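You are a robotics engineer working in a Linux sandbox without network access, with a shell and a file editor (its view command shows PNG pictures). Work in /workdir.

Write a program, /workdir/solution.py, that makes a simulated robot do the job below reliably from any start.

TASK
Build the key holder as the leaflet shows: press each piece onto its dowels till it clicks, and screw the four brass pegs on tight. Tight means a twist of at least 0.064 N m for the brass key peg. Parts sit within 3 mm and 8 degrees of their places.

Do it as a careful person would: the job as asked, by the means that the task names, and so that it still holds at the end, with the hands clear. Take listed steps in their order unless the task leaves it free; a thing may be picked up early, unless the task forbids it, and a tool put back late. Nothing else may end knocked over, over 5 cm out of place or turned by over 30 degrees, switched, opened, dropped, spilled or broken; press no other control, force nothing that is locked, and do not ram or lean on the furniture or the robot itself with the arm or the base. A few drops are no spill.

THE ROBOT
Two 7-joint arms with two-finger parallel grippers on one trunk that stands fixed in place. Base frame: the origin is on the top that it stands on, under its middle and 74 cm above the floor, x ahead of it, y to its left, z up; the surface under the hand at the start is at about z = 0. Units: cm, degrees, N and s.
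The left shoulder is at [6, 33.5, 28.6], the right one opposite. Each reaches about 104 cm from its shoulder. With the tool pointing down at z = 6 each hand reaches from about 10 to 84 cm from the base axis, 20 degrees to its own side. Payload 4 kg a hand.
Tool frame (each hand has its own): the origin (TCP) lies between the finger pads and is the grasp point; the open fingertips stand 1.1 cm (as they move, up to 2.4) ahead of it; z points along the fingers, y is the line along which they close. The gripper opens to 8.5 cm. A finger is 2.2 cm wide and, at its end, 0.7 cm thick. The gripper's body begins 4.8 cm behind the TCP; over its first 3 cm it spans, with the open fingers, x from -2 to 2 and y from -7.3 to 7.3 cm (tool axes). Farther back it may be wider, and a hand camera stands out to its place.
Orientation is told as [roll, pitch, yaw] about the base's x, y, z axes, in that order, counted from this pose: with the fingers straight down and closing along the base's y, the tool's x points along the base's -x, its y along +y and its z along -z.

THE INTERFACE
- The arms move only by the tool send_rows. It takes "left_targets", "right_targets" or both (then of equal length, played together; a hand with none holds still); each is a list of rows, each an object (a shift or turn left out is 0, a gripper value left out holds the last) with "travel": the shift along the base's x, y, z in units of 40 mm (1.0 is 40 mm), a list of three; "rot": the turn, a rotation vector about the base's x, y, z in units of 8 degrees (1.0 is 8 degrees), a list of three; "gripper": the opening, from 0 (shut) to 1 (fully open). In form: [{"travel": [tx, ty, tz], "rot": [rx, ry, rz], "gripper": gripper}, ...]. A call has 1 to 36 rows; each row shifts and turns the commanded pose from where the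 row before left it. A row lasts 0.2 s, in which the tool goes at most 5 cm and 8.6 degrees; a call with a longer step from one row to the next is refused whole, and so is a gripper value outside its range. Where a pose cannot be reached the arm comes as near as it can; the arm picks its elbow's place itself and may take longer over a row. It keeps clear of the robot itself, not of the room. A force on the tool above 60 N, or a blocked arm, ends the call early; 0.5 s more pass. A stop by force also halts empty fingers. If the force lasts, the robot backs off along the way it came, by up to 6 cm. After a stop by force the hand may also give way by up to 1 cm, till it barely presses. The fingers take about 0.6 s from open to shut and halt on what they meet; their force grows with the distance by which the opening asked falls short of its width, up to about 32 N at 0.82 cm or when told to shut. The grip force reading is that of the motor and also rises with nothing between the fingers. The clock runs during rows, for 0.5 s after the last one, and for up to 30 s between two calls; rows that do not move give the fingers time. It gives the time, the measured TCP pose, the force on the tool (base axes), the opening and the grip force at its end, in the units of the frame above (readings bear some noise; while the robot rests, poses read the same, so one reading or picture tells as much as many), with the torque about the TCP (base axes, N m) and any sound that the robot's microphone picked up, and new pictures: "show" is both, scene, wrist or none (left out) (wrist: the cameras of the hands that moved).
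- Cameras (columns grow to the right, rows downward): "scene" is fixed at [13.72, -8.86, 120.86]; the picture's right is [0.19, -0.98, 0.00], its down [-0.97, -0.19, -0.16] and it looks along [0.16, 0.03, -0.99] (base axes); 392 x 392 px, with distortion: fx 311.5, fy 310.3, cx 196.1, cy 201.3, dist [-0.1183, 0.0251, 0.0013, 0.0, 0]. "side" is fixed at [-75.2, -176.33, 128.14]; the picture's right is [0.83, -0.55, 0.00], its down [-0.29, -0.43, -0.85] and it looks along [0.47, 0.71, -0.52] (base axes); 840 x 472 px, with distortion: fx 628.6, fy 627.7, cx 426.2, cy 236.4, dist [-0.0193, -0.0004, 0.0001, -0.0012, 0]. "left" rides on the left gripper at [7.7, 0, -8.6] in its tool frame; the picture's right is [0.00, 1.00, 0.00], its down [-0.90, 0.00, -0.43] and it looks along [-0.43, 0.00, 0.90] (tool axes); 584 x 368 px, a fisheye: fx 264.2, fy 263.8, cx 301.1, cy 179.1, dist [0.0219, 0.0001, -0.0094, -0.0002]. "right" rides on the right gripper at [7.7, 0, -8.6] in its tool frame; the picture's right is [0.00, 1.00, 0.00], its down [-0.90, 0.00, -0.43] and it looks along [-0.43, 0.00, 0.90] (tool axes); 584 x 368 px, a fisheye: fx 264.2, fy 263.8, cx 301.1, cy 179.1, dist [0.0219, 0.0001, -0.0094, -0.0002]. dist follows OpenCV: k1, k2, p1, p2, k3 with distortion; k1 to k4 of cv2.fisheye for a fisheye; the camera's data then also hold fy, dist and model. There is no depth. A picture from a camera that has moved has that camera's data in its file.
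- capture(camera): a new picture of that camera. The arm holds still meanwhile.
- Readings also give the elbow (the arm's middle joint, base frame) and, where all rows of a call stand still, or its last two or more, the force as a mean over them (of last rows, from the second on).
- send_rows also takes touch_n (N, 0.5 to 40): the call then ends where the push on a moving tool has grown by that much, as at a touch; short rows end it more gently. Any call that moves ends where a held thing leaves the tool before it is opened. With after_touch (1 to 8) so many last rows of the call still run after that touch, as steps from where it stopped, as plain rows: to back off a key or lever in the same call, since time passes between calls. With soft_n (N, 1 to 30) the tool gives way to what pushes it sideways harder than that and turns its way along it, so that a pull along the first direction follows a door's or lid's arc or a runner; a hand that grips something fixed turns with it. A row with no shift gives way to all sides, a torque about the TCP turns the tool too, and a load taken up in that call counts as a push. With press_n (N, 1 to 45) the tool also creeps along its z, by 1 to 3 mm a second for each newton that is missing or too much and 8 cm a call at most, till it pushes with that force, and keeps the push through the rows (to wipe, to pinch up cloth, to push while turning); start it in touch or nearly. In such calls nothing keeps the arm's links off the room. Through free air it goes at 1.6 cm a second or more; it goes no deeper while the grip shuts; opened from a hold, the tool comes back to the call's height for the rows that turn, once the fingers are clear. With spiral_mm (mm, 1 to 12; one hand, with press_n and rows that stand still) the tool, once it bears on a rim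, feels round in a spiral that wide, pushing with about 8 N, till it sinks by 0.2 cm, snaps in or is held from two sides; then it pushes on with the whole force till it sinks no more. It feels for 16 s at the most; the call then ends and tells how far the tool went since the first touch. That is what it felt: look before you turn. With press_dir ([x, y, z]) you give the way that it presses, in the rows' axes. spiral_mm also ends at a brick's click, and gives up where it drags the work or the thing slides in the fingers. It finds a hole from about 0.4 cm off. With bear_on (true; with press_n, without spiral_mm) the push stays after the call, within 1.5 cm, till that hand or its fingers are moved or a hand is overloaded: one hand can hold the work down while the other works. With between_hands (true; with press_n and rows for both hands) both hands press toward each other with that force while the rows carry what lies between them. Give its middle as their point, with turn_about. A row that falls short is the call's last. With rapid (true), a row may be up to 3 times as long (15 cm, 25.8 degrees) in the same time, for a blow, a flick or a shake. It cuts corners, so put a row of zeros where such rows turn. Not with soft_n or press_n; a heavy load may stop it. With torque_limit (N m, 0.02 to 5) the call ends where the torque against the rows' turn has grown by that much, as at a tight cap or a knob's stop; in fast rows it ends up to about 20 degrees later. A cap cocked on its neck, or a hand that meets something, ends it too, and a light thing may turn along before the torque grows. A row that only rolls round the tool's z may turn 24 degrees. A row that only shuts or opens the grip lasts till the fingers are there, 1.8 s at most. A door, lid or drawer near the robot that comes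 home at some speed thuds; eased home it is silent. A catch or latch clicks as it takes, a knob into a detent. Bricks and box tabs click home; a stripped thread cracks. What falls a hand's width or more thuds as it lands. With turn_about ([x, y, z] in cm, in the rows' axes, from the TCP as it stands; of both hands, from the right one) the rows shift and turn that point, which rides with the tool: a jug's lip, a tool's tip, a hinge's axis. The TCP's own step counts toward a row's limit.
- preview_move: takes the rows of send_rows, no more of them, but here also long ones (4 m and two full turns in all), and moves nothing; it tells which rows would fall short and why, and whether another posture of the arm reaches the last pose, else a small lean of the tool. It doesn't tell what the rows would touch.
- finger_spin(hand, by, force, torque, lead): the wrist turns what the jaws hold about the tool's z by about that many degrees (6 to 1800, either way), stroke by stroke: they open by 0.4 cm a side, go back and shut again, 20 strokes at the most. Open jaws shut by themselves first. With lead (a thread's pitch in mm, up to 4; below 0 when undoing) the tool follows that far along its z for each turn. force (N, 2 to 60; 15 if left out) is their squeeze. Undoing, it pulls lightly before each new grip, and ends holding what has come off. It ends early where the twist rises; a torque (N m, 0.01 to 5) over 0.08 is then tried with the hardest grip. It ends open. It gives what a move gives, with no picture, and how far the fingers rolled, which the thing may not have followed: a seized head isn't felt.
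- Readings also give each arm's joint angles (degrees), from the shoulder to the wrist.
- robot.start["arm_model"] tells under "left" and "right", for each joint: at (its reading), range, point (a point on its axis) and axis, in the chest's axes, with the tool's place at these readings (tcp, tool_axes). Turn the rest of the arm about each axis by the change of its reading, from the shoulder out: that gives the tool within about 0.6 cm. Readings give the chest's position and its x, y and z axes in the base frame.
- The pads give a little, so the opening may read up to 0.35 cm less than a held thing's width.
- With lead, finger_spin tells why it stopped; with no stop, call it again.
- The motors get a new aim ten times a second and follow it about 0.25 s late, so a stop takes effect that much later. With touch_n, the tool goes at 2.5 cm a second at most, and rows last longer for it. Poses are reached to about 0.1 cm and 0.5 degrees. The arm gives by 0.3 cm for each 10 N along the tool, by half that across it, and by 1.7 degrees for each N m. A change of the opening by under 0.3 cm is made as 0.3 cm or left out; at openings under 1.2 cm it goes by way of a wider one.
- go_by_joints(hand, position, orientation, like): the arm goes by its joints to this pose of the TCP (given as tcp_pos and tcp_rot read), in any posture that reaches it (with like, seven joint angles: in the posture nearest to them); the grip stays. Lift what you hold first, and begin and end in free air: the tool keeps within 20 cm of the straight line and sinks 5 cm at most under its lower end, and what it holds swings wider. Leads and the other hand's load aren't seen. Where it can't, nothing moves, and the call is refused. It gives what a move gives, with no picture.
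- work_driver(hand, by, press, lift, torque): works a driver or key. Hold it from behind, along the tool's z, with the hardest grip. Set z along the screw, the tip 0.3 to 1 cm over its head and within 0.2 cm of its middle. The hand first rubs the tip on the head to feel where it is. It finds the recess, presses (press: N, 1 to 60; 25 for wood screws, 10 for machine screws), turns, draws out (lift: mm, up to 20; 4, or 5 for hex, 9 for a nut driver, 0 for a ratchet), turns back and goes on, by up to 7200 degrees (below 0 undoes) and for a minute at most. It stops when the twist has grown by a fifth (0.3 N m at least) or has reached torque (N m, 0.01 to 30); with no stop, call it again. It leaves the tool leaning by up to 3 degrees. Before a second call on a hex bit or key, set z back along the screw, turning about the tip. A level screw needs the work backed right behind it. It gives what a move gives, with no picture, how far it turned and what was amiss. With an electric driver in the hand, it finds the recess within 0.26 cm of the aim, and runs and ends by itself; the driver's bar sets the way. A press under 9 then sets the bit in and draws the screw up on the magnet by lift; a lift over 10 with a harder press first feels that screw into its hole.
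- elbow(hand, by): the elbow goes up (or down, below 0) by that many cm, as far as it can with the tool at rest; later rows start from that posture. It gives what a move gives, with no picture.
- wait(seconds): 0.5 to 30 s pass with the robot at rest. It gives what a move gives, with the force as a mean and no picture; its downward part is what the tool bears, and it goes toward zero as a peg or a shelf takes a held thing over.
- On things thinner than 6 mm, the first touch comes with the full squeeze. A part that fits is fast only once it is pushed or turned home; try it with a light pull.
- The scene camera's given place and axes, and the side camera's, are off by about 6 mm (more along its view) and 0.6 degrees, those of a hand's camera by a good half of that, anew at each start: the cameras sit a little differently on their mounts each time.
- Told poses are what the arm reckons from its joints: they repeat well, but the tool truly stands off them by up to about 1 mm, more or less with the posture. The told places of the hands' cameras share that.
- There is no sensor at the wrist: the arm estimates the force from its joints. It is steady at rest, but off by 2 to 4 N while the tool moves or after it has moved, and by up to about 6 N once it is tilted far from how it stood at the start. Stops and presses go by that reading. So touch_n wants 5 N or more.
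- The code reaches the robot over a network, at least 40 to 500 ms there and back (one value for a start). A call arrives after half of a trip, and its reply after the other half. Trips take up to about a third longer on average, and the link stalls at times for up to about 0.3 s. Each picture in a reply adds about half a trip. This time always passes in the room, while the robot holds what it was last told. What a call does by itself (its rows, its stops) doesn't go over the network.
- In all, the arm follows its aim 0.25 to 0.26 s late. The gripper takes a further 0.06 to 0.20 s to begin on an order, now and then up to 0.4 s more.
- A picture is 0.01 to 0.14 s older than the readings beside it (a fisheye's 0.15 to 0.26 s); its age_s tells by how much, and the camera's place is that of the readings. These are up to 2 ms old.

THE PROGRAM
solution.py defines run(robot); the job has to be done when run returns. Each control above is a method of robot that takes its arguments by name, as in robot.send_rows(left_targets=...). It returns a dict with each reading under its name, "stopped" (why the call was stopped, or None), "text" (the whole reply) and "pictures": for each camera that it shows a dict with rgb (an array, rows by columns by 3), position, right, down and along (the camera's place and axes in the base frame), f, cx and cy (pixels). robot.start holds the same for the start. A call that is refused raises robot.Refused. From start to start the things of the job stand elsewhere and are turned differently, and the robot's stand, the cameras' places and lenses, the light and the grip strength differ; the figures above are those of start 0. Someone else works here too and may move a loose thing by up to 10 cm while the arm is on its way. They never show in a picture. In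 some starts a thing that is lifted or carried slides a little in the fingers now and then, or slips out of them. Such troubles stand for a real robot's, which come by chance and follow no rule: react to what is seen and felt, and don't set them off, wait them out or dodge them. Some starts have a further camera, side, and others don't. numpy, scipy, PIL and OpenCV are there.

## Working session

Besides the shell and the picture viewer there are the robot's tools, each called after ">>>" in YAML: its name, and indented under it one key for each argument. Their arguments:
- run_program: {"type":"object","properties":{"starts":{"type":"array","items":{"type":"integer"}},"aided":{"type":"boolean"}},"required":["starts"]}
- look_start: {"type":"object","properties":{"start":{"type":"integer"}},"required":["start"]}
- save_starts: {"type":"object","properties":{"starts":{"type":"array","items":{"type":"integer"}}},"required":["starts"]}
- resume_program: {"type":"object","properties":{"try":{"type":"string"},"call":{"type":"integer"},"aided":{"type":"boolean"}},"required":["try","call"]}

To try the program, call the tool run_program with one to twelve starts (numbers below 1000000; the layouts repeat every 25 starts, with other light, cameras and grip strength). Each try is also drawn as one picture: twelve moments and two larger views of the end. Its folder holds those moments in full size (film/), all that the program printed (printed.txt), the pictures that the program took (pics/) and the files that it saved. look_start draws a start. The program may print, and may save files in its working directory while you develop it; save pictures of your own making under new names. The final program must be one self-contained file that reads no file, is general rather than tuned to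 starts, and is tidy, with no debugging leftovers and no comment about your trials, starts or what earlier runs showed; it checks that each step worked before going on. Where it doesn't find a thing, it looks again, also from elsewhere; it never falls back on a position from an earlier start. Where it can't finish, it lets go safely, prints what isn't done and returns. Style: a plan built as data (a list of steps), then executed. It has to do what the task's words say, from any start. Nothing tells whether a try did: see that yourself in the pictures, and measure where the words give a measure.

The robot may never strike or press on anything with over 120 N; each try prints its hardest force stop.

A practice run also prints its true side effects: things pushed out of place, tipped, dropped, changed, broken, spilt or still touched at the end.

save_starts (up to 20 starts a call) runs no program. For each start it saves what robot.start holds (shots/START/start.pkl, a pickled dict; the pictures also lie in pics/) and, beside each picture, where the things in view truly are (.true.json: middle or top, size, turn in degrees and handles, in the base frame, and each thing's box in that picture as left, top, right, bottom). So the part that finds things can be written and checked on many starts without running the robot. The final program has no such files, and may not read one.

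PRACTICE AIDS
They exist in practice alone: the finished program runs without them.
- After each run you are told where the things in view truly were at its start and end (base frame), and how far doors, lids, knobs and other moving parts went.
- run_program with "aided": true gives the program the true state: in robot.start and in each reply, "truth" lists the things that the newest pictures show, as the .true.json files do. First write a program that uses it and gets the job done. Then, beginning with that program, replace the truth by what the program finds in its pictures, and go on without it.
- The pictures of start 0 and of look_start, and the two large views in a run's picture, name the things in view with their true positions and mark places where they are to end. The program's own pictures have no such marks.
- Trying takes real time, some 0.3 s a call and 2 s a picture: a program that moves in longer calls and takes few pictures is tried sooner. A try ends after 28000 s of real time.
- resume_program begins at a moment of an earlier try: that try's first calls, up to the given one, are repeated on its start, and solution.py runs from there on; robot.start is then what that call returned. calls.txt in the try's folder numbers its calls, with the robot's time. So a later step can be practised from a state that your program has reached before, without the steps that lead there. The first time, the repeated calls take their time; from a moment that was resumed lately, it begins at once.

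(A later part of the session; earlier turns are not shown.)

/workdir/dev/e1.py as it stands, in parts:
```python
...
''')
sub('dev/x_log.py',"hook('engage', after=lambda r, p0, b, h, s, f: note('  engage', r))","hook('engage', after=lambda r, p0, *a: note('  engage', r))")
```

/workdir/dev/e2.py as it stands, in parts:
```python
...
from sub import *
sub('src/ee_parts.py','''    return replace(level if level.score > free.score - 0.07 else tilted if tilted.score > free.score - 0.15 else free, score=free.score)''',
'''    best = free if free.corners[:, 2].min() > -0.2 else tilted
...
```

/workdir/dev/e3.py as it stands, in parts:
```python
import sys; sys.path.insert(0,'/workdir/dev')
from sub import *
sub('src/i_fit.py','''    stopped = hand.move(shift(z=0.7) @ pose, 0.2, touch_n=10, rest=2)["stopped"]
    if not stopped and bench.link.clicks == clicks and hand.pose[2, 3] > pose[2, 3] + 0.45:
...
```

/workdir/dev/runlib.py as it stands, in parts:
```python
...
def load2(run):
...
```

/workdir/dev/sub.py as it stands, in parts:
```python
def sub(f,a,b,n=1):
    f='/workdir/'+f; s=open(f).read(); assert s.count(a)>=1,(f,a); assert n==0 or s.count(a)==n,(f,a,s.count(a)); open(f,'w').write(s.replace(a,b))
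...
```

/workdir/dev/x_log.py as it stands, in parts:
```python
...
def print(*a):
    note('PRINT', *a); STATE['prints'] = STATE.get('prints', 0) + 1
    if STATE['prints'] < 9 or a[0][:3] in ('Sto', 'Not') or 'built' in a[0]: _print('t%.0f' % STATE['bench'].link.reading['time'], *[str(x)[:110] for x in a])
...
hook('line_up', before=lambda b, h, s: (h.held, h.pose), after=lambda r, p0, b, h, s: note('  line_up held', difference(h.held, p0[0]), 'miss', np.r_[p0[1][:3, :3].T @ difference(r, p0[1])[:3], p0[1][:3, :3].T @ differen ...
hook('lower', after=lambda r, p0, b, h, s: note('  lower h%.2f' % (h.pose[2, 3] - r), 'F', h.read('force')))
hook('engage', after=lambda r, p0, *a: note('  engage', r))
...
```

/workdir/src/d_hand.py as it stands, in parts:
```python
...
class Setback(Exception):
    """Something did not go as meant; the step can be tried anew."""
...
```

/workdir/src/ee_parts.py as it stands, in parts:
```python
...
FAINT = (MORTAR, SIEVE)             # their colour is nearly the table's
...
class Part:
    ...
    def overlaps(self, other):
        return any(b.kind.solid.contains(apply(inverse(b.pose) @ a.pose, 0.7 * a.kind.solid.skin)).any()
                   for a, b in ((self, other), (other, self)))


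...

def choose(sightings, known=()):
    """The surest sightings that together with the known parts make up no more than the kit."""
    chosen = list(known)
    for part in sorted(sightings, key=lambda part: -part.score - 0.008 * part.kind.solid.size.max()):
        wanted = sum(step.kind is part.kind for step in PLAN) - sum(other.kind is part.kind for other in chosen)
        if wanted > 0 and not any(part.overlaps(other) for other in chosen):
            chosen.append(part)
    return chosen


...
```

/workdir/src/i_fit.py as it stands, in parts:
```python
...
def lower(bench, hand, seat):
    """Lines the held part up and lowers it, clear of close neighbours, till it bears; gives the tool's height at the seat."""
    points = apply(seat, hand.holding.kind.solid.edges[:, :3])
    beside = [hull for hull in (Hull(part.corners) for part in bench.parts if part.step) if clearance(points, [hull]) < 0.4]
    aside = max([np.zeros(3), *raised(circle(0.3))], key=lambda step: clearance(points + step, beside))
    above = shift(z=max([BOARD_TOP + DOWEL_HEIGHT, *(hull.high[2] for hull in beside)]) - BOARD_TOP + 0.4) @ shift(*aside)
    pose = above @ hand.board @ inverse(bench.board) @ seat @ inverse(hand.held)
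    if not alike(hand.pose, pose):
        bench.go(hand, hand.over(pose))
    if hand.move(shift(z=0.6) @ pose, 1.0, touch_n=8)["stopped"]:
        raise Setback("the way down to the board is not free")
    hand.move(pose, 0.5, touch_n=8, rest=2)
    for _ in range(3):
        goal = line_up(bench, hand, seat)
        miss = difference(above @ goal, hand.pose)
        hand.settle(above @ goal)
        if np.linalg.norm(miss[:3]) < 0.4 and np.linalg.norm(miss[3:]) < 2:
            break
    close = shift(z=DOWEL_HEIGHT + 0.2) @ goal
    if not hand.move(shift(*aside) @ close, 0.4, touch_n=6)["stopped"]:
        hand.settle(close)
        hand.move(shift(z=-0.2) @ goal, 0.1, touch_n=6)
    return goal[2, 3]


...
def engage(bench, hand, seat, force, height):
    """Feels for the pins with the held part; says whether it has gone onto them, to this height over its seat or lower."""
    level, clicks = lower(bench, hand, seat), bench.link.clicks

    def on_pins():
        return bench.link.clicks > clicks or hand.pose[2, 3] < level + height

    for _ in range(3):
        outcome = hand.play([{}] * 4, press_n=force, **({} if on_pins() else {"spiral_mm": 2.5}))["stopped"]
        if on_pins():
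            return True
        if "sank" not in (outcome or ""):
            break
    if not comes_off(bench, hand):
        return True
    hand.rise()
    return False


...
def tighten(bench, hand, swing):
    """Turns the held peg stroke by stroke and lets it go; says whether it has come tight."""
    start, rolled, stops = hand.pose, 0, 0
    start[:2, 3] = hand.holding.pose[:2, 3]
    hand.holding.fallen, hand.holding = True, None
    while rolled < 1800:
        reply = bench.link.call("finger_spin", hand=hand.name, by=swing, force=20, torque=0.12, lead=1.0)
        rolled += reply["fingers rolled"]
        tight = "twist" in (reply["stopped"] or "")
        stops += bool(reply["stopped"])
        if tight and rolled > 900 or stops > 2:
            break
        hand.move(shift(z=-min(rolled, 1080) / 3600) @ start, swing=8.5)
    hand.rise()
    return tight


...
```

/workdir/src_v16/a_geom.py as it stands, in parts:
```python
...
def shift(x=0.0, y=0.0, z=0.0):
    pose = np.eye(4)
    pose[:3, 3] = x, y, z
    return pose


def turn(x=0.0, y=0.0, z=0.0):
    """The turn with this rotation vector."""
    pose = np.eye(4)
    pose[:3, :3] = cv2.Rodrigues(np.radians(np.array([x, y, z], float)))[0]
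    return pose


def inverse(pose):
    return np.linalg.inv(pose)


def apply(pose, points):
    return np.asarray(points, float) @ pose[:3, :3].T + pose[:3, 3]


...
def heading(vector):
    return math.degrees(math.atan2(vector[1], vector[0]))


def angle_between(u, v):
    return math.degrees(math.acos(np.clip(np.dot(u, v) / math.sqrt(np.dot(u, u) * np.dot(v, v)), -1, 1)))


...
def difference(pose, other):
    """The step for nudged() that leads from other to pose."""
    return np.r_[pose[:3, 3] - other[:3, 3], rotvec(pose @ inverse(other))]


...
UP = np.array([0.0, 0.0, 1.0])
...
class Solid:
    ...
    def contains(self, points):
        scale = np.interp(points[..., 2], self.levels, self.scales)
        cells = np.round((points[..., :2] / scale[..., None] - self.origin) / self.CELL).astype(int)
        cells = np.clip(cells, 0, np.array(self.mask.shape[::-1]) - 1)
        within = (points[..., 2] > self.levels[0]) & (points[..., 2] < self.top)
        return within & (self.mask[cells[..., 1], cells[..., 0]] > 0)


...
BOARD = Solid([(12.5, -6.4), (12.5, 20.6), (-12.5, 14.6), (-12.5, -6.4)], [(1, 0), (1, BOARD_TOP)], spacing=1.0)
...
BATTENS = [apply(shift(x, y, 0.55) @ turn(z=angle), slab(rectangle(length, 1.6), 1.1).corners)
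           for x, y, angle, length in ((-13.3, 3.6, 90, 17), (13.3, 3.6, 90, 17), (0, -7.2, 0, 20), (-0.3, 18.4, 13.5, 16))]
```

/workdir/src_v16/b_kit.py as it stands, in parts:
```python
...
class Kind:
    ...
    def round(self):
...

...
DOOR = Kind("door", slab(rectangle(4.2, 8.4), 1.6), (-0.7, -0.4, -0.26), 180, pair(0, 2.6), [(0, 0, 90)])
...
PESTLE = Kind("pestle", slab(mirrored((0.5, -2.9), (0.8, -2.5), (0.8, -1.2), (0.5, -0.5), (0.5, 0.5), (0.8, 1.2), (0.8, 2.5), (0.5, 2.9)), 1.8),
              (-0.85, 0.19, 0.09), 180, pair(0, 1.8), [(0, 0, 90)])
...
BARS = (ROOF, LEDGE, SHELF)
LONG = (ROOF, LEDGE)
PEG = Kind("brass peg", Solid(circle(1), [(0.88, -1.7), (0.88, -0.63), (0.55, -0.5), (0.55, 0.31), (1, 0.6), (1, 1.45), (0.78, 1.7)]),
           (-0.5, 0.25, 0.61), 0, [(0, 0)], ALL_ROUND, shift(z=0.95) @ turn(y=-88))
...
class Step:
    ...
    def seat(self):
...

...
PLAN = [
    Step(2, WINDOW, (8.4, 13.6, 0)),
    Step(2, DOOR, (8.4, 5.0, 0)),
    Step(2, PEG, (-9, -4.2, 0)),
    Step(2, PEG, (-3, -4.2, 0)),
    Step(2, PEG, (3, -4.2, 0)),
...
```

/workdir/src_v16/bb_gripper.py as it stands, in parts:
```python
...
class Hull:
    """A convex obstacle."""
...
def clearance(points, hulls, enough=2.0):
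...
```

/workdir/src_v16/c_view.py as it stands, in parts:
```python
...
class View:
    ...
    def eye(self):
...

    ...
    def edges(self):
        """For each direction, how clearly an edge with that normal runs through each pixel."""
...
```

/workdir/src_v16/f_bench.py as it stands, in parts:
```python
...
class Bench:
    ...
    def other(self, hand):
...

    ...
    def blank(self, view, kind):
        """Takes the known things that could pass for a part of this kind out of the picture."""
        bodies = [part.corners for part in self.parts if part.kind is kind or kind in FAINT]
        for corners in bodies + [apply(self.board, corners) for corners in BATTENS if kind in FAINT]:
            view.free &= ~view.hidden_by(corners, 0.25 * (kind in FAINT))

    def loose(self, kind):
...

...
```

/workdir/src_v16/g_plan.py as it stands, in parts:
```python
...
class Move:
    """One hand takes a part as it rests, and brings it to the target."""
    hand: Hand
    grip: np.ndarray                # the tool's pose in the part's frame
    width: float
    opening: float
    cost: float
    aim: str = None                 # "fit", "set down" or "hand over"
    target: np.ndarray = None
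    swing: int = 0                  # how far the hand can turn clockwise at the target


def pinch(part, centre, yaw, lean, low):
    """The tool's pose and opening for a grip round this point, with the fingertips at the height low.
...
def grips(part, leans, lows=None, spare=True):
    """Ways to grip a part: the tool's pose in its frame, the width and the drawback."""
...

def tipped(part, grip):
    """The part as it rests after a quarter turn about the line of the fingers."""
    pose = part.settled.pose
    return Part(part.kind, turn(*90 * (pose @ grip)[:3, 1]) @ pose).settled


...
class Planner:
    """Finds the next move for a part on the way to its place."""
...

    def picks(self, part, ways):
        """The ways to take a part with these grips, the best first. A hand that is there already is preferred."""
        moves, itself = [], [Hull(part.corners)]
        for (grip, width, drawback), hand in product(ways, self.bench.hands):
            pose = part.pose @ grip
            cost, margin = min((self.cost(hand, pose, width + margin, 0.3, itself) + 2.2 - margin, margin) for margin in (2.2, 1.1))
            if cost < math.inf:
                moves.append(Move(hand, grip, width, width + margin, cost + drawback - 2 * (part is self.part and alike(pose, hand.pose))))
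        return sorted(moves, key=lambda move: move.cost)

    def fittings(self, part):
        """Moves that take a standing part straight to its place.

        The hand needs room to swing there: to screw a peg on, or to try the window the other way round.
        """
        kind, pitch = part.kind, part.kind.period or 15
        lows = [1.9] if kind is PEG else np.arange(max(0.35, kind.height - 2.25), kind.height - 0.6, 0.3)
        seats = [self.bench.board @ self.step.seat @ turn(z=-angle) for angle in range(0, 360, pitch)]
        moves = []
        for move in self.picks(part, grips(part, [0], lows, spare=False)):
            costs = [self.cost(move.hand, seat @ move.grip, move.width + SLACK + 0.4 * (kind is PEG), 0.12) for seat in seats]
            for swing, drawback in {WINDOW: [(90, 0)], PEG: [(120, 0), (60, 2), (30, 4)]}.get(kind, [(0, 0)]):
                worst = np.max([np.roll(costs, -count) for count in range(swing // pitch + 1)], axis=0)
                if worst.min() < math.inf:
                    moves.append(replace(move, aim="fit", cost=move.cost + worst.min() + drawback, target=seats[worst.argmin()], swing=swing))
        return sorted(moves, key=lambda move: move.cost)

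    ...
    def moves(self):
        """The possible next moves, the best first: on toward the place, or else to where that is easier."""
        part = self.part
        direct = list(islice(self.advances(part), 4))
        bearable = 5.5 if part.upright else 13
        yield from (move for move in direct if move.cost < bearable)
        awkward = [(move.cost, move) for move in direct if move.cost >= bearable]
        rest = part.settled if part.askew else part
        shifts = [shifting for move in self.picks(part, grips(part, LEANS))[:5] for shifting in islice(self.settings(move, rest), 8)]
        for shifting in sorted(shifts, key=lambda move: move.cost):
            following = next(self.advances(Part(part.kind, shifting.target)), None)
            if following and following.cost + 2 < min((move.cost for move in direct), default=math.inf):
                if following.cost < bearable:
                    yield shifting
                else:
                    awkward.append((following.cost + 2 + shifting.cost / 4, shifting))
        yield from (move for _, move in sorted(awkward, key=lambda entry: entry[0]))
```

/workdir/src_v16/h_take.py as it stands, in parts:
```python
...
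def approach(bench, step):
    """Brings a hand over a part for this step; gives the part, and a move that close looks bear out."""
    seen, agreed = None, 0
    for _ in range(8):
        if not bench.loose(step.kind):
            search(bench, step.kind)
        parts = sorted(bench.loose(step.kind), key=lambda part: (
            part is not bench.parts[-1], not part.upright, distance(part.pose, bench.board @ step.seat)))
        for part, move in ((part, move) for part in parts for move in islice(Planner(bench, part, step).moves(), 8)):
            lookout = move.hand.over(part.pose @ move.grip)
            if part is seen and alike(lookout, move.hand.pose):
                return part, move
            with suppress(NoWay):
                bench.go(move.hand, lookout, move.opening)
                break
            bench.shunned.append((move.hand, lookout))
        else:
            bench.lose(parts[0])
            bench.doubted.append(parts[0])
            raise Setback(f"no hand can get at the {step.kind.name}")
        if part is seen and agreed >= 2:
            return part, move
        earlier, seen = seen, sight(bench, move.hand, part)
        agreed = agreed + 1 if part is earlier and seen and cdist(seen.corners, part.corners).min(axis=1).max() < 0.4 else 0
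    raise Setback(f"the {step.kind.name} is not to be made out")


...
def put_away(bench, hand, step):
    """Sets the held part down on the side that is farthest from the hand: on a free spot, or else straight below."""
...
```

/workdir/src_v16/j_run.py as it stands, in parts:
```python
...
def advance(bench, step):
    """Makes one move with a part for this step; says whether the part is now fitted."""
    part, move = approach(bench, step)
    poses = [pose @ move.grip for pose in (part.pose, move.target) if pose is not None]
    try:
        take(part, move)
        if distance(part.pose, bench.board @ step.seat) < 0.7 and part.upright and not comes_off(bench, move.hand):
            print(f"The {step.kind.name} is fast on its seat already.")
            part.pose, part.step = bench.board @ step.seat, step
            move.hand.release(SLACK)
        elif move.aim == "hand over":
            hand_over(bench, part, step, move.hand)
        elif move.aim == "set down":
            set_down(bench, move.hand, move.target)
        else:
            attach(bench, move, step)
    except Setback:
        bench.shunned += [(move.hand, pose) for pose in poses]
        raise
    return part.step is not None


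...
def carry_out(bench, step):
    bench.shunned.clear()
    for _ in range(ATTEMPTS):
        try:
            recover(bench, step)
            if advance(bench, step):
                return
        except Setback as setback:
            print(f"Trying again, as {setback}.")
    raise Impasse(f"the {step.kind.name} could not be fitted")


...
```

View /workdir/pics/m.png

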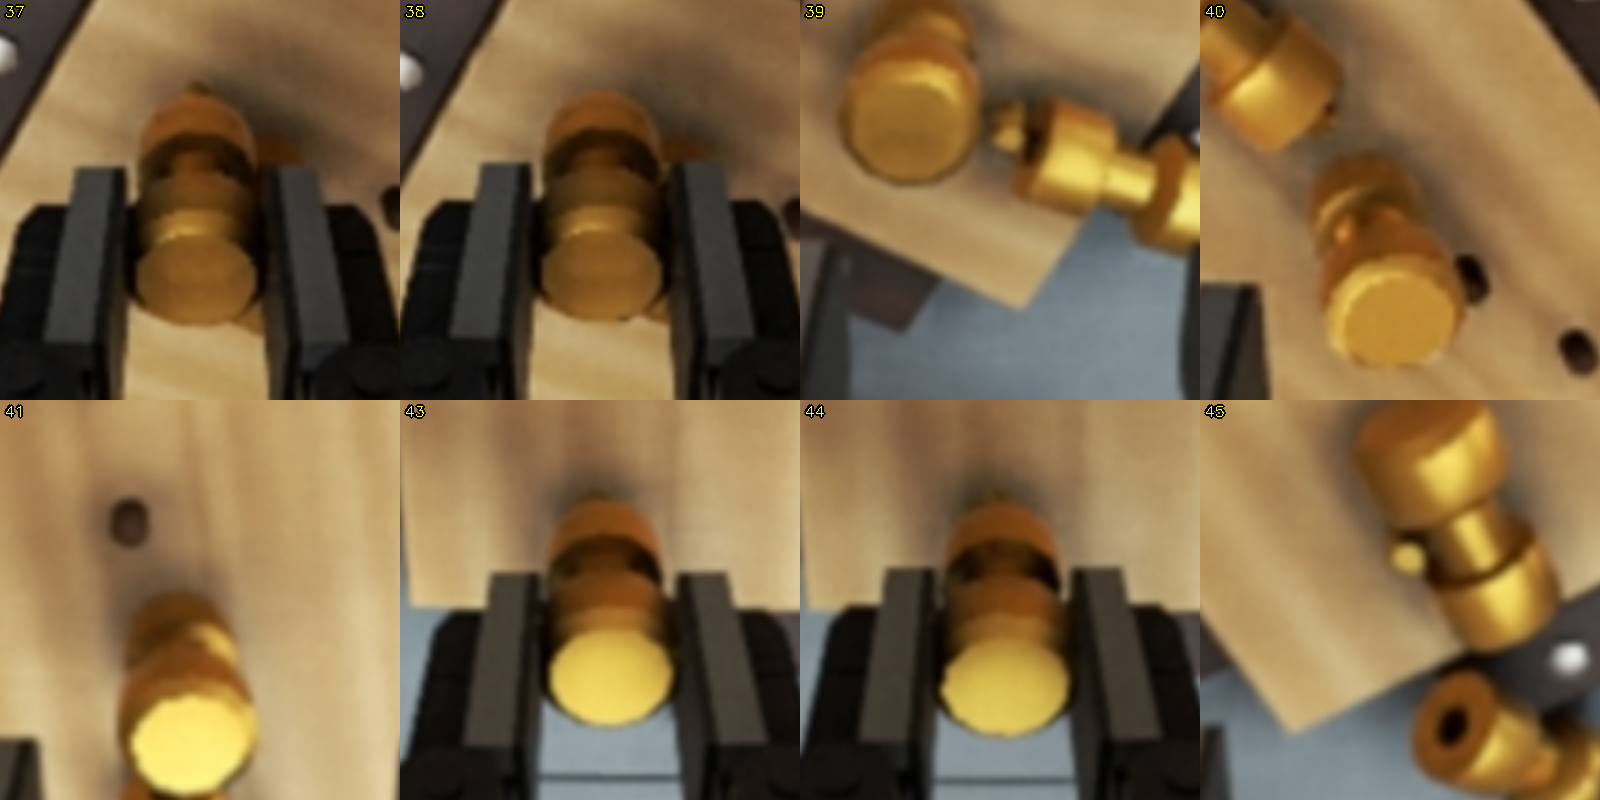

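```bash
cd /workdir && cat dev/runlib.py src/bb_gripper.py; sed -n 95,185p src/a_geom.py
```

```text
from lib import *
KINDS=list({s.kind.name:s.kind for s in PLAN}.values())
def kind_of(t):
    n=t['name']
    return [k for k in KINDS if k.name.split()[-1]==n.split()[-1]][0]
def true_pose(t):
    k=kind_of(t); x,y,z=t['centre']; P=shift(x,y,0)@turn(z=t['yaw'])
    if k is PEG and z<1.3: return P@shift(z=0.95)@turn(y=-88)
    if k in (LEDGE,SHELF,ROOF) and z<0.9: return P@shift(z=0.7)@turn(x=90)
    return P@shift(z=k.height/2+(1.2 if z>k.height/2+0.6 else 0))@turn(z=13.5 if k is ROOF else 0)
class Replay:
    class Refused(Exception): pass
    def __init__(s,n): s.start=pickle.load(open(f'../shots/{n%25}/start.pkl','rb'))
    def capture(s,camera): return {'pictures':{camera:s.pic}}
def load(run):
    L=pickle.load(open(f'../runs/{run}/log.pkl','rb')); r=Replay(int(run.split('start')[1])); b=Bench(r)
    if os.path.exists(f'../runs/{run}/bench.pkl'):
        d=pickle.load(open(f'../runs/{run}/bench.pkl','rb')); b.board=d['board']; b.table=d['table']; b.furniture={k:Hull(c) for k,c in d['furniture'].items()}
        if b.furniture.pop('board',None): b.furniture.update({("board", index): Hull(apply(b.board, corners)) for index, corners in enumerate([BOARD.corners, *BATTENS])})
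        for h,m in zip(b.hands,d['mounts']): h.mount=m; h.board=b.board
        b.walls=[Hull(c) for c in d.get('walls',[])]
    def view(i):
        l=L[i]; r.pic=l[1]; b.link.reading=l[2]; h={x.name:x for x in b.hands}.get(l[2]['camera']); v=b.look(h); v.hand=h; v.tag=l[0]; v.truth=l[2].get('truth'); return v
    return b,L,view
def all_truth(L,sel=None):
    th={}
    for l in L:
        for t in l[2].get('truth') or []: th[(t['name'],tuple(t['centre']))]=t
    return list(th.values())
def table_mask(b,v):
    for n,h in b.furniture.items(): 
        if n!='board': v.cover(h.corners)
    xy=apply(inverse(b.board),v.on_level(v.pixels,0))[...,:2]
    m=(v.free>0)&((xy>b.table[0]+1)&(xy<b.table[1]-1)).all(axis=2)&(np.linalg.norm(v.on_level(v.pixels,0)-v.eye,axis=2)<52)
    m=m.astype(np.uint8); v.cover(b.furniture['board'].corners,0,m); return m
KIND={k.name:k for k in KINDS}
def load2(run):
    b,L,view0=load(run)
    def view(i):
        st=L[i][2]['state']
        if st:
            b.parts=[Part(KIND[n],P,1.0,PLAN[k] if k is not None else None) for n,P,k in st['parts']]
            for h,(m,hi,held) in zip(b.hands,st['hands']): h.holding=b.parts[hi] if hi is not None else None; h.held=held
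        return view0(i)
    return b,L,view


# ---------------------------------------------------------------------------------------------
# The gripper's shape, in the tool frame
# ---------------------------------------------------------------------------------------------

CAMERA = np.array([7.7, 0.0, -8.6])


def fingertip(width):
    """How far the fingertips stand ahead of the TCP at this opening."""
    return math.sqrt(5.72 ** 2 - (width / 2 - 0.5) ** 2) - 3.27


def box(xs, ys, zs):
    return np.array([(x, y, z) for x in xs for y in ys for z in zs], float)


def gripper_pieces(width):
    """The corners of the palm and of each finger's pad and links."""
    half, tip = width / 2, fingertip(width)
    finger = [(1.1, [(half, tip), (half + 0.75, tip), (half + 0.8, tip - 3.8), (half, tip - 3.8)]),
              (0.8, [(half + 0.7, tip - 1.3), (half + 1.25, tip - 1.4), (half + 1.5, tip - 3.8), (half + 0.7, tip - 3.8)]),
              (1.4, [(half + 0.2, tip - 3.7), (half + 1.5, tip - 3.7), (half + 3.2, tip - 4.7), (half + 3.2, tip - 5.6),
                     (6.8, -8.8), (3.0, -8.8), (half + 0.2, tip - 4.9)]),
              (1.95, [(half + 0.1, tip - 4.1), (half + 1.2, tip - 4.0), (half + 1.4, tip - 4.8), (2.0, -8.0), (0.7, -7.6)])]
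    pieces = [np.array([(x, side * y, z) for x in (-thick, thick) for y, z in outline])
              for side in (-1, 1) for thick, outline in finger]
    return [*pieces, np.r_[box((-3.1, 3.1), (-3.6, 3.6), (-10, -6.6)), box((-2, 2), (-2, 2), [-4.8])]]


def drum(radius, low, high, x=0.0, y=0.0):
    return np.array([(*corner, z) for corner in circle(radius, x, y, 12) for z in (low, high)])


def limb(radius, start, end):
    """The corners of a rounded rod."""
    ball = radius * unit(np.r_[np.eye(3), -np.eye(3), box((-1, 1), (-1, 1), (-1, 1))])
    return np.r_[start + ball, end + ball]


def filled(corners, spacing):
    """Points on the surface of the convex body with these corners."""
    points = []
    for a, b, c in corners[ConvexHull(corners).simplices]:
        count = math.ceil(max(np.linalg.norm([b - a, c - a, c - b], axis=1)) / spacing)
        shares = np.array([(i, j) for i in range(count + 1) for j in range(count + 1 - i)]) / count
        points.append(a + shares @ np.array([b - a, c - a]))
    points = np.concatenate([corners, *points])
    first = np.unique(np.round(points / (0.7 * spacing)), axis=0, return_index=True)[1]
    return np.r_[corners, points[first]]


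WRIST_PIECES = [drum(3.9, -26, -10), drum(5.0, -35, -26), box((-5.6, 3), (-2, 2), (-12, -8.3)),
                box((3, 9.7), (-2, 2), (-12, -8.2)), box((3, 7.4), (-4.7, 4.7), (-16.7, -13.8))]
WRIST_SHAPE = np.concatenate([filled(piece, 1.5) for piece in WRIST_PIECES])


def hand_shape(width):
    """Points on the fingers, the camera and the wrist."""
    return rounded_hand_shape(math.ceil(width * 5) / 5)


@lru_cache(maxsize=None)
def rounded_hand_shape(width):
    pieces = gripper_pieces(width)
    return np.concatenate([WRIST_SHAPE, *(filled(piece, 0.4 if piece[:, 2].min() > -3 else 1.0) for piece in pieces)])


class Hull:
    """A convex obstacle."""

    def __init__(self, corners):
        self.corners = corners
        self.planes = np.unique(np.round(ConvexHull(corners).equations, 4), axis=0)
        self.low, self.high = corners.min(axis=0), corners.max(axis=0)


def gaps(points, hulls, enough=2.0):
    """The gap between the points and each of the obstacles, as far as it is below enough."""
    found, low, high = np.full(len(hulls), enough), points.min(axis=0) - enough, points.max(axis=0) + enough
    for index, hull in enumerate(hulls):
        if (low < hull.high).all() and (high > hull.low).all():
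            near = points[((points > hull.low - enough) & (points < hull.high + enough)).all(axis=1)]
            found[index] = (near @ hull.planes[:, :3].T + hull.planes[:, 3]).max(axis=1).min(initial=enough)
    return found


def clearance(points, hulls, enough=2.0):
    return gaps(points, hulls, enough).min(initial=enough)

def levelled(pose, axis):
    """The pose tilted about its origin so that this axis of its own points up."""
    upward = pose[:3, :3] @ axis
    return nudged(pose, np.r_[0, 0, 0, unit(np.cross(upward, UP)) * angle_between(upward, UP)])


UP = np.array([0.0, 0.0, 1.0])
DOWN = turn(y=180)


# ---------------------------------------------------------------------------------------------
# Shapes
# ---------------------------------------------------------------------------------------------

def rectangle(width, length, x=0.0, y=0.0):
    return np.array([(1, -1), (1, 1), (-1, 1), (-1, -1)]) * (width / 2, length / 2) + (x, y)


def circle(radius, x=0.0, y=0.0, corners=24):
    angles = np.arange(corners) * 2 * math.pi / corners
    return radius * np.c_[np.cos(angles), np.sin(angles)] + (x, y)


def mirrored(*half):
    """A closed outline from the corners of its right half, given from the bottom up."""
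    return np.array([*half, *[(-x, y) for x, y in reversed(half)]], float)


class Solid:
    """An outline, scaled by a profile of (scale, z), with marks painted on its top.

    It keeps points along its edges, each with the edge's direction, the normals of the two faces
    that meet there, and a weight: the length that it stands for, less on long edges.
    """
    CELL = 0.05

    def __init__(self, outline, profile, marks=(), spacing=0.25):
        self.outline = np.array(outline, float)
        self.scales, self.levels = np.array(profile, float).T
        self.top = self.levels[-1]
        rings = np.array([np.c_[self.outline * s, np.full(len(outline), z)] for s, z in profile])
        self.corners = rings.reshape(-1, 3)
        self.size = np.ptp(self.corners, axis=0)
        sides = zip(self.outline, np.roll(self.outline, -1, axis=0))
        rim = np.concatenate([np.linspace(a, b, math.ceil(math.dist(a, b) / 2), endpoint=False) for a, b in sides])
        self.skin = np.array([np.c_[rim * np.interp(z, self.levels, self.scales), np.full(len(rim), z)]
                              for z in np.linspace(self.levels[0], self.top, 14)])
        following = np.roll(rings, -1, axis=1)
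        walls = unit(np.cross(following[:-1] - rings[:-1], rings[1:] - rings[:-1]))
        caps = np.tile(UP, (1, len(outline), 1))
        faces = np.concatenate([-caps, walls, caps])
        edges = []
        for i, j in np.ndindex(*rings.shape[:2]):
            edges.append((rings[i, j], following[i, j], faces[i, j], faces[i + 1, j]))
            if i + 1 < len(rings):
                edges.append((rings[i, j], rings[i + 1, j], walls[i, j - 1], walls[i, j]))
        for mark in marks:
            mark = np.c_[mark, np.full(len(mark), self.top)]
            edges += [(a, b, UP, UP) for a, b in zip(mark, np.roll(mark, -1, axis=0))][:1 if len(mark) == 2 else None]
        rows = []
        for a, b, first, second in edges:
            weight = min(math.dist(a, b), 20 * spacing)
            count = max(1, round(weight / spacing))
            rows += [np.r_[a + (b - a) * (k + 0.5) / count, unit(b - a), first, second, weight / count] for k in range(count)]
        self.edges = np.array(rows)
        self.origin = self.outline.min(axis=0) - 2 * self.CELL
        cells = (self.outline - self.origin) / self.CELL
        self.mask = np.zeros(np.ceil(cells.max(axis=0))[::-1].astype(int) + 3, np.uint8)
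        cv2.fillPoly(self.mask, [np.round(cells).astype(np.int32)], 1)

    def contains(self, points):
        scale = np.interp(points[..., 2], self.levels, self.scales)
        cells = np.round((points[..., :2] / scale[..., None] - self.origin) / self.CELL).astype(int)
        cells = np.clip(cells, 0, np.array(self.mask.shape[::-1]) - 1)
        within = (points[..., 2] > self.levels[0]) & (points[..., 2] < self.top)
        return within & (self.mask[cells[..., 1], cells[..., 0]] > 0)


def slab(outline, height, marks=()):
    """A flat piece cut to this outline, with its origin at half height."""
    return Solid(outline, [(1, -height / 2), (1, height / 2)], marks)


BOARD_TOP = 1.2
DOWEL_HEIGHT = 0.8
BOARD = Solid([(12.5, -6.4), (12.5, 20.6), (-12.5, 14.6), (-12.5, -6.4)], [(1, 0), (1, BOARD_TOP)], spacing=1.0)
DOWEL = Solid(circle(1, corners=12), [(0.3, 0), (0.3, 0.7), (0.22, DOWEL_HEIGHT)], spacing=0.3)
STUD = Solid(circle(1, corners=12), [(0.27, 0), (0.27, 0.8)], spacing=0.3)
BATTENS = [apply(shift(x, y, 0.55) @ turn(z=angle), slab(rectangle(length, 1.6), 1.1).corners)
           for x, y, angle, length in ((-13.3, 3.6, 90, 17), (13.3, 3.6, 90, 17), (0, -7.2, 0, 20), (-0.3, 18.4, 13.5, 16))]
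```

```bash
cd /workdir && cat > dev/e4.py <<'E'
import sys; sys.path.insert(0,'/workdir/dev')
from sub import *
g='src/g_plan.py'
sub(g,'''    aim: str = None                 # "fit", "set down" or "hand over"''','''    aim: str = None                 # "fit", "set down", "hand over" or "put away"''')
sub(g,'''def tipped(part, grip):''','''def last_resorts(part):
    """Grips for a part in a tight place: along or across any of its axes, also off its middle or by its top alone."""
    points, axes = apply(part.pose, part.kind.solid.edges[:, :3]) - part.pose[:3, 3], part.pose[:3, :3].T
    bottom, top = np.percentile(part.corners[:, 2], (0, 100))
    yaws = {round(heading(axis) / 3) * 3 % 90 for axis in axes if abs(axis[2]) < 0.8}
    for yaw, quarter in product(range(0, 90, 15) if part.kind.round and abs(axes[2, 2]) > 0.8 else yaws, range(0, 360, 90)):
        along = turn(z=yaw + quarter)[:3, 0]
        reach = np.clip(np.ptp(points @ along) / 2 - 0.4, 0.7, 4.0)
        for offset, low in product(np.linspace(-reach, reach, 5), np.arange(top - 0.7, max(0.25, bottom + 0.2, top - 2.3), -0.5)):
            if ((np.abs(points @ along - offset) < 1) & (points[:, 2] + part.pose[2, 3] > low + 0.4)).any():
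                for lean in (0, 20, -20):
                    pose, width = pinch(part, part.pose[:3, 3] + offset * along, yaw + quarter, lean, low)
                    if 1 < width < 7:
                        yield inverse(part.pose) @ pose, width, abs(offset) + 2 * max(0, 1.5 - top + low)


def tipped(part, grip):''')
sub(g,'''    def picks(self, part, ways):''','''    def picks(self, part, ways, margins=(2.2, 1.1), room=0.3):''')
sub(g,'''width + margin, 0.3, itself) + 2.2 - margin, margin) for margin in (2.2, 1.1))''','''width + margin, room, itself) + 2.2 - margin, margin) for margin in margins)''')
sub(g,'''        yield from (move for _, move in sorted(awkward, key=lambda entry: entry[0]))''','''        yield from (move for _, move in sorted(awkward, key=lambda entry: entry[0]))
        yield from (replace(move, aim="put away") for move in self.picks(part, last_resorts(part), (1.2, 0.6), 0.05))''')
sub(g,'''        moves = []
        for move in self.picks(part, grips(part, [0], lows, spare=False)):''','''        if any(Part(kind, seats[0]).overlaps(other) for other in self.bench.loose(kind) if other is not self.part):
            return []
        moves = []
        for move in self.picks(part, grips(part, [0], lows, spare=False)):''')
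sub('src/j_run.py','''        elif move.aim == "set down":''','''        elif move.aim == "put away":
            put_away(bench, move.hand, step)
        elif move.aim == "set down":''')
sub('src/h_take.py','''        if not bench.loose(step.kind):
            search''','''        if missing(step.kind, bench.parts):
            search''')
sub('src/ee_parts.py','''def choose(sightings''','''def missing(kind, parts):
    """How many parts of this kind the kit holds besides these."""
    return sum(step.kind is kind for step in PLAN) - sum(part.kind is kind for part in parts)


def choose(sightings''')
sub('src/ee_parts.py','''        wanted = sum(step.kind is part.kind for step in PLAN) - sum(other.kind is part.kind for other in chosen)
        if wanted > 0 and not''','''        if missing(part.kind, chosen) and not''')
sub('src/f_bench.py','''        bodies = [part.corners for part in self.parts if part.kind is kind or kind in FAINT]
        for corners in bodies + [apply(self.board, corners) for corners in BATTENS if kind in FAINT]:
''','''        bodies = [part.corners for part in self.parts if part.kind is kind or kind in FAINT or not (part.step or kind in LONG)]
        bodies += [self.furniture["leaflet"].corners] if "leaflet" in self.furniture else []
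        for corners in bodies + [apply(self.board, corners) for corners in BATTENS if kind in FAINT]:
''')
f='src/i_fit.py'
sub(f,'''till it bears; gives the tool's height at the seat."""''','''till it bears; gives the tool's pose at the seat."""''')
sub(f,'''    return goal[2, 3]
''','''    return goal
''')
sub(f,'''    level, clicks = lower(bench, hand, seat), bench.link.clicks

    def on_pins():
        return bench.link.clicks > clicks or hand.pose[2, 3] < level + height
''','''    goal, clicks = lower(bench, hand, seat), bench.link.clicks

    def on_pins():
        x, y, z = difference(hand.pose, goal)[:3]
        return bench.link.clicks > clicks or math.hypot(x, y) < 0.45 and -0.35 < z < height
''')
sub(f,'''        rolled += reply["fingers rolled"]
''','''        if hand.width < 0.5:
            raise Setback("the peg has come off its stud")
        rolled += reply["fingers rolled"]
''')
sub('dev/x_log.py',"(h.pose[2, 3] - r)","(h.pose[2, 3] - r[2, 3])")
E
python3 dev/e4.py; dev/build.sh src/[a-y]*.py dev/x_log.py
cat > dev/t71.py <<'E'
# parts fallen on the board at random: is there a move?
from runlib import *
import time
def one(seed):
    rng=np.random.default_rng(seed)
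    run=['019_start12','019_start13','019_start6','018_start10'][seed%4]
    b,L,view=load2(run); view(len(L)-1)
    for h in b.hands: h.holding=None
    k=rng.integers(0,16); step=PLAN[k]; kind=step.kind
    b.parts=[Part(s.kind,b.board@s.seat,1.0,s) for s in PLAN[:k]]
    fitted=[Hull(p.corners) for p in b.parts]
    for _ in range(300):
        att=[np.eye(4),turn(y=180),turn(y=90),turn(x=90)][rng.choice(4,p=[.4,.15,.25,.2]) if kind is not PEG else 2]
        if kind in BARS or kind is DOOR or kind is PESTLE: att=[np.eye(4),turn(x=90) if kind in BARS else turn(y=90)][rng.integers(2)]
        p=Part(kind,b.board@step.seat@shift(*rng.normal(0,3,2),0)@turn(z=rng.uniform(0,360) if kind not in LONG else rng.normal(0,15))@att).settled
        p.pose=shift(z=1.22)@p.pose
        pts=apply(p.pose,kind.surface)
        if not BOARD.contains(apply(inverse(b.board),p.pose[:3,3]*(1,1,0)+(0,0,.5))): continue
        if clearance(pts,fitted)>0.02:
            if clearance(pts,b.pins)<0: p.pose=shift(z=0.8)@p.pose
            break
    else: return None
    p.fallen=True; b.parts.append(p)
    t=time.time(); m=next(Planner(b,p,step).moves(),None)
    return kind.name,(m.aim if m else 'NONE'),round(time.time()-t,1),np.round(apply(inverse(b.board),p.pose[:3,3]),1).tolist(),round(angle_between(p.pose[:3,2],UP)),seed,m and round(m.cost,1)
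if __name__=='__main__':
    from multiprocessing import Pool
    from collections import Counter
    cv2.setNumThreads(1)
    with Pool(2) as P: R=[r for r in P.map(one,range(int(sys.argv[1]),int(sys.argv[2])),1) if r]
    print(Counter(r[1] for r in R),np.percentile([r[2] for r in R],[50,90,100]))
    for r in R:
        if r[1]=='NONE': print(r)
    print([ (r[0],r[2],r[-1]) for r in R if r[1]=='put away'])
E
cd dev; export OMP_NUM_THREADS=1 OPENBLAS_NUM_THREADS=1; timeout 570 python3 t71.py 0 160
```

```text
2276 /workdir/solution.pymultiprocessing.pool.RemoteTraceback: 
"""
Traceback (most recent call last):
  File "/workdir/dev/t71.py", line 24, in one
    t=time.time(); m=next(Planner(b,p,step).moves(),None)
                     ~~~~^^^^^^^^^^^^^^^^^^^^^^^^^^^^^^^^
  File "/workdir/src/g_plan.py", line 237, in moves
    yield from (replace(move, aim="put away") for move in self.picks(part, last_resorts(part), (1.2, 0.6), 0.05))
                                                          ~~~~~~~~~~^^^^^^^^^^^^^^^^^^^^^^^^^^^^^^^^^^^^^^^^^^^^
  File "/workdir/src/g_plan.py", line 135, in picks
    for (grip, width, drawback), hand in product(ways, self.bench.hands):
                                         ~~~~~~~^^^^^^^^^^^^^^^^^^^^^^^^
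  File "/workdir/src/g_plan.py", line 78, in last_resorts
    pose, width = pinch(part, part.pose[:3, 3] + offset * along, yaw + quarter, lean, low)
                  ~~~~~^^^^^^^^^^^^^^^^^^^^^^^^^^^^^^^^^^^^^^^^^^^^^^^^^^^^^^^^^^^^^^^^^^^
  File "/workdir/src/g_plan.py", line 37, in pinch
    return frame @ corner @ DOWN @ turn(y=lean) @ shift(1.1 * side, 0, -fingertip(width)), width
                                                                        ~~~~~~~~~^^^^^^^
  File "/workdir/src/bb_gripper.py", line 12, in fingertip
    return math.sqrt(5.72 ** 2 - (width / 2 - 0.5) ** 2) - 3.27
           ~~~~~~~~~^^^^^^^^^^^^^^^^^^^^^^^^^^^^^^^^^^^^
ValueError: math domain error
"""

The above exception was the direct cause of the following exception:

Traceback (most recent call last):
  File "/workdir/dev/t71.py", line 30, in <module>
    with Pool(2) as P: R=[r for r in P.map(one,range(int(sys.argv[1]),int(sys.argv[2])),1) if r]
                                     ~~~~~^^^^^^^^^^^^^^^^^^^^^^^^^^^^^^^^^^^^^^^^^^^^^^^^
ValueError: math domain error
```

```bash
cd /workdir && cat > dev/e5.py <<'E'
import sys; sys.path.insert(0,'/workdir/dev')
from sub import *
g='src/g_plan.py'
between(g,'def last_resorts(part):','def tipped(part, grip):','''def last_resorts(part):
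    """Grips for a part in a tight place: along or across any of its axes, also off its middle or by its top alone."""
    middle, axes, top = part.pose[:3, 3], part.pose[:3, :3].T, part.corners[:, 2].max()
    lows = np.arange(top - 0.7, max(0.25, part.corners[:, 2].min() + 0.2, top - 2.3), -0.5)
    yaws = {round(heading(axis) / 3) * 3 % 90 for axis in axes if abs(axis[2]) < 0.8}
    for yaw, quarter in product(range(0, 90, 15) if part.kind.round and abs(axes[2, 2]) > 0.8 else yaws, range(0, 360, 90)):
        frame = shift(*middle[:2]) @ turn(z=yaw + quarter)
        x, y, z = apply(inverse(frame) @ part.pose, part.kind.solid.edges[:, :3]).T
        for offset, low in product(np.linspace(-1, 1, 5) * np.clip(np.ptp(x) / 2 - 0.4, 0.7, 4.0), lows):
            between = y[(np.abs(x - offset) < 1.1) & (z > low)]
            for lean in (0, 20, -20) if len(between) and 1 < np.ptp(between) < 7 else ():
                pose, width = pinch(part, apply(frame, (offset, 0, middle[2])), yaw + quarter, lean, low)
                yield inverse(part.pose) @ pose, width, abs(offset) + 2 * max(0, 1.5 - top + low)


''')
sub(g,"np.abs(x - offset) < 1.1)","np.abs(x - offset) < 1.15)")
sub('src/j_run.py','''        except Setback as setback:
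            print(f"Trying again''','''        except (Setback, ValueError) as setback:
            print(f"Trying again''')
E
python3 dev/e5.py; dev/build.sh src/[a-y]*.py dev/x_log.py; cd dev; export OMP_NUM_THREADS=1 OPENBLAS_NUM_THREADS=1; timeout 570 python3 t71.py 0 160
```

```text
2275 /workdir/solution.py
Counter({'set down': 127, 'put away': 18, 'hand over': 8, 'NONE': 7}) [ 2.55  4.72 19.1 ]
('cheese', 'NONE', 19.1, [-8.3, 12.4, 2.1], 180, 7, None)
('ledge', 'NONE', 1.8, [-2.4, -1.0, 2.7], 90, 10, None)
('water jar', 'NONE', 3.6, [-5.3, 12.1, 3.0], 180, 18, None)
('water jar', 'NONE', 2.9, [-2.5, 13.3, 2.2], 0, 45, None)
('cheese', 'NONE', 4.4, [-7.8, 11.7, 2.5], 90, 99, None)
('cheese', 'NONE', 2.9, [-8.8, 12.4, 2.5], 90, 136, None)
('cheese', 'NONE', 3.0, [-8.7, 12.2, 2.5], 90, 156, None)
[('water jar', 4.4, np.float64(1.0)), ('water jar', 4.7, np.float64(1.6)), ('brass peg', 2.4, np.float64(2.3)), ('water jar', 3.5, np.float64(2.2)), ('water jar', 3.3, np.float64(2.0)), ('cheese', 14.6, np.float64(1.6)), ('cheese', 3.2, np.float64(1.0)), ('cheese', 3.7, np.float64(3.6)), ('ledge', 4.9, np.float64(1.2)), ('cheese', 3.3, np.float64(3.0)), ('ledge', 4.6, np.float64(1.4)), ('cheese', 3.7, np.float64(3.1)), ('cheese', 3.2, np.float64(1.8)), ('cheese', 2.9, np.float64(3.3)), ('cheese', 12.6, np.float64(1.6)), ('brass peg', 2.5, np.float64(1.3)), ('ledge', 3.9, np.float64(3.2)), ('water jar', 4.4, np.float64(1.6))]
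```

```bash
cd /workdir && grep "PRINT\|FLIP\|PREVIEW" runs/019_start14/notes.txt | cut -c1-140 | tail -n +9 | head -70; grep -c . runs/019_start14/notes.txt
```

```text
1172 c537 p63 PRINT Trying again, as the door does not sit in the fingers as it was taken.
1260 c579 p67 PRINT Trying again, as the fingers did not get the brass peg as meant.
1266 c583 p68 PRINT The brass peg is not where it was.
1272 c586 p68 PREVIEW right hand would fall short: row 6 (row 6: the arm would meet the robot's body; short by 0.4 cm and 6.0 degrees; no cl
1272 c587 p68 PREVIEW right hand would fall short: row 7, 8 (row 7: the arm would meet the robot's body; short by 1.8 cm and 6.0 degrees; no
1272 c588 p68 PREVIEW right hand would fall short: row 8 (row 8: the arm would meet the robot's body; short by 0.5 cm and 6.0 degrees; no cl
1272 c589 p68 PREVIEW right hand would fall short: row 6 (row 6: the arm would meet the robot's body; short by 0.4 cm and 6.0 degrees; no cl
1272 c590 p68 PREVIEW right hand would fall short: row 7, 8 (row 7: the arm would meet the robot's body; short by 1.8 cm and 6.0 degrees; no
1272 c591 p68 PREVIEW right hand would fall short: row 8 (row 8: the arm would meet the robot's body; short by 0.5 cm and 6.0 degrees; no cl
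1272 c592 p68 PREVIEW right hand would fall short: row 6 (row 6: the arm would meet the robot's body; short by 0.4 cm and 6.0 degrees; no cl
1272 c593 p68 PREVIEW right hand would fall short: row 7, 8 (row 7: the arm would meet the robot's body; short by 1.8 cm and 6.0 degrees; no
1272 c594 p68 PREVIEW right hand would fall short: row 8 (row 8: the arm would meet the robot's body; short by 0.5 cm and 6.0 degrees; no cl
1272 c595 p68 PREVIEW right hand would fall short: row 6 (row 6: the arm would meet the robot's body; short by 0.4 cm and 6.0 degrees; no cl
1272 c596 p68 PREVIEW right hand would fall short: row 7, 8 (row 7: the arm would meet the robot's body; short by 1.8 cm and 6.0 degrees; no
1272 c597 p68 PREVIEW right hand would fall short: row 8 (row 8: the arm would meet the robot's body; short by 0.5 cm and 6.0 degrees; no cl
1272 c598 p68 PREVIEW right hand would fall short: row 6 (row 6: the arm would meet the robot's body; short by 0.4 cm and 6.0 degrees; no cl
1272 c599 p68 PREVIEW right hand would fall short: row 7, 8 (row 7: the arm would meet the robot's body; short by 1.8 cm and 6.0 degrees; no
1272 c600 p68 PREVIEW right hand would fall short: row 8 (row 8: the arm would meet the robot's body; short by 0.5 cm and 6.0 degrees; no cl
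1272 c601 p68 PREVIEW right hand would fall short: row 6 (row 6: the arm would meet the robot's body; short by 0.4 cm and 6.0 degrees; no cl
1272 c602 p68 PREVIEW right hand would fall short: row 7, 8 (row 7: the arm would meet the robot's body; short by 1.8 cm and 6.0 degrees; no
1272 c603 p68 PREVIEW right hand would fall short: row 8 (row 8: the arm would meet the robot's body; short by 0.5 cm and 6.0 degrees; no cl
1272 c604 p68 PREVIEW right hand would fall short: row 6 (row 6: the arm would meet the robot's body; short by 0.4 cm and 6.0 degrees; no cl
1272 c605 p68 PREVIEW right hand would fall short: row 7, 8 (row 7: the arm would meet the robot's body; short by 1.8 cm and 6.0 degrees; no
1272 c606 p68 PREVIEW right hand would fall short: row 8 (row 8: the arm would meet the robot's body; short by 0.5 cm and 6.0 degrees; no cl
2282 c934 p96 PRINT Trying again, as the pot slipped out of the fingers.
2288 c936 p96 PRINT Trying again, as the pot slipped out of the fingers.
2446 c989 p109 PRINT The pot is not where it was.
2464 c995 p111 PRINT The pot is not where it was.
2483 c1001 p113 PRINT The pot is not where it was.
2628 c1050 p127 PRINT The pot is not where it was.
2644 c1056 p129 PRINT The pot is not where it was.
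2692 c1072 p133 PRINT The pot is not where it was.
2734 c1088 p137 PRINT Trying again, as no hand can get at the pot.
2788 c1108 p141 PRINT Trying again, as no hand can get at the pot.
2844 c1128 p145 PRINT Trying again, as no hand can get at the pot.
2962 c1174 p157 PRINT Trying again, as no hand can get at the pot.
3001 c1177 p158 PRINT Trying again, as no hand can get at the pot.
3010 c1180 p159 PRINT Trying again, as no hand can get at the pot.
3051 c1186 p161 PRINT Trying again, as no hand can get at the pot.
3059 c1189 p162 PRINT Trying again, as no hand can get at the pot.
3100 c1195 p164 PRINT Trying again, as no hand can get at the pot.
3108 c1198 p165 PRINT Trying again, as no hand can get at the pot.
3117 c1201 p166 PRINT Trying again, as no hand can get at the pot.
3158 c1207 p168 PRINT Trying again, as no hand can get at the pot.
3166 c1210 p169 PRINT Trying again, as no hand can get at the pot.
3174 c1213 p170 PRINT Trying again, as no hand can get at the pot.
3214 c1219 p172 PRINT Trying again, as no hand can get at the pot.
3223 c1222 p173 PRINT Trying again, as no hand can get at the pot.
3264 c1228 p175 PRINT Trying again, as no hand can get at the pot.
3272 c1231 p176 PRINT Trying again, as no hand can get at the pot.
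3325 c1239 p178 PRINT The pot is not where it was.
3344 c1247 p180 PRINT The pot is not where it was.
3797 c1470 p205 PRINT Trying again, as the shelf does not sit in the fingers as it was taken.
3911 c1525 p210 PRINT Trying again, as the water jar slipped out of the fingers.
4033 c1584 p217 PRINT The key holder is built.
531
```

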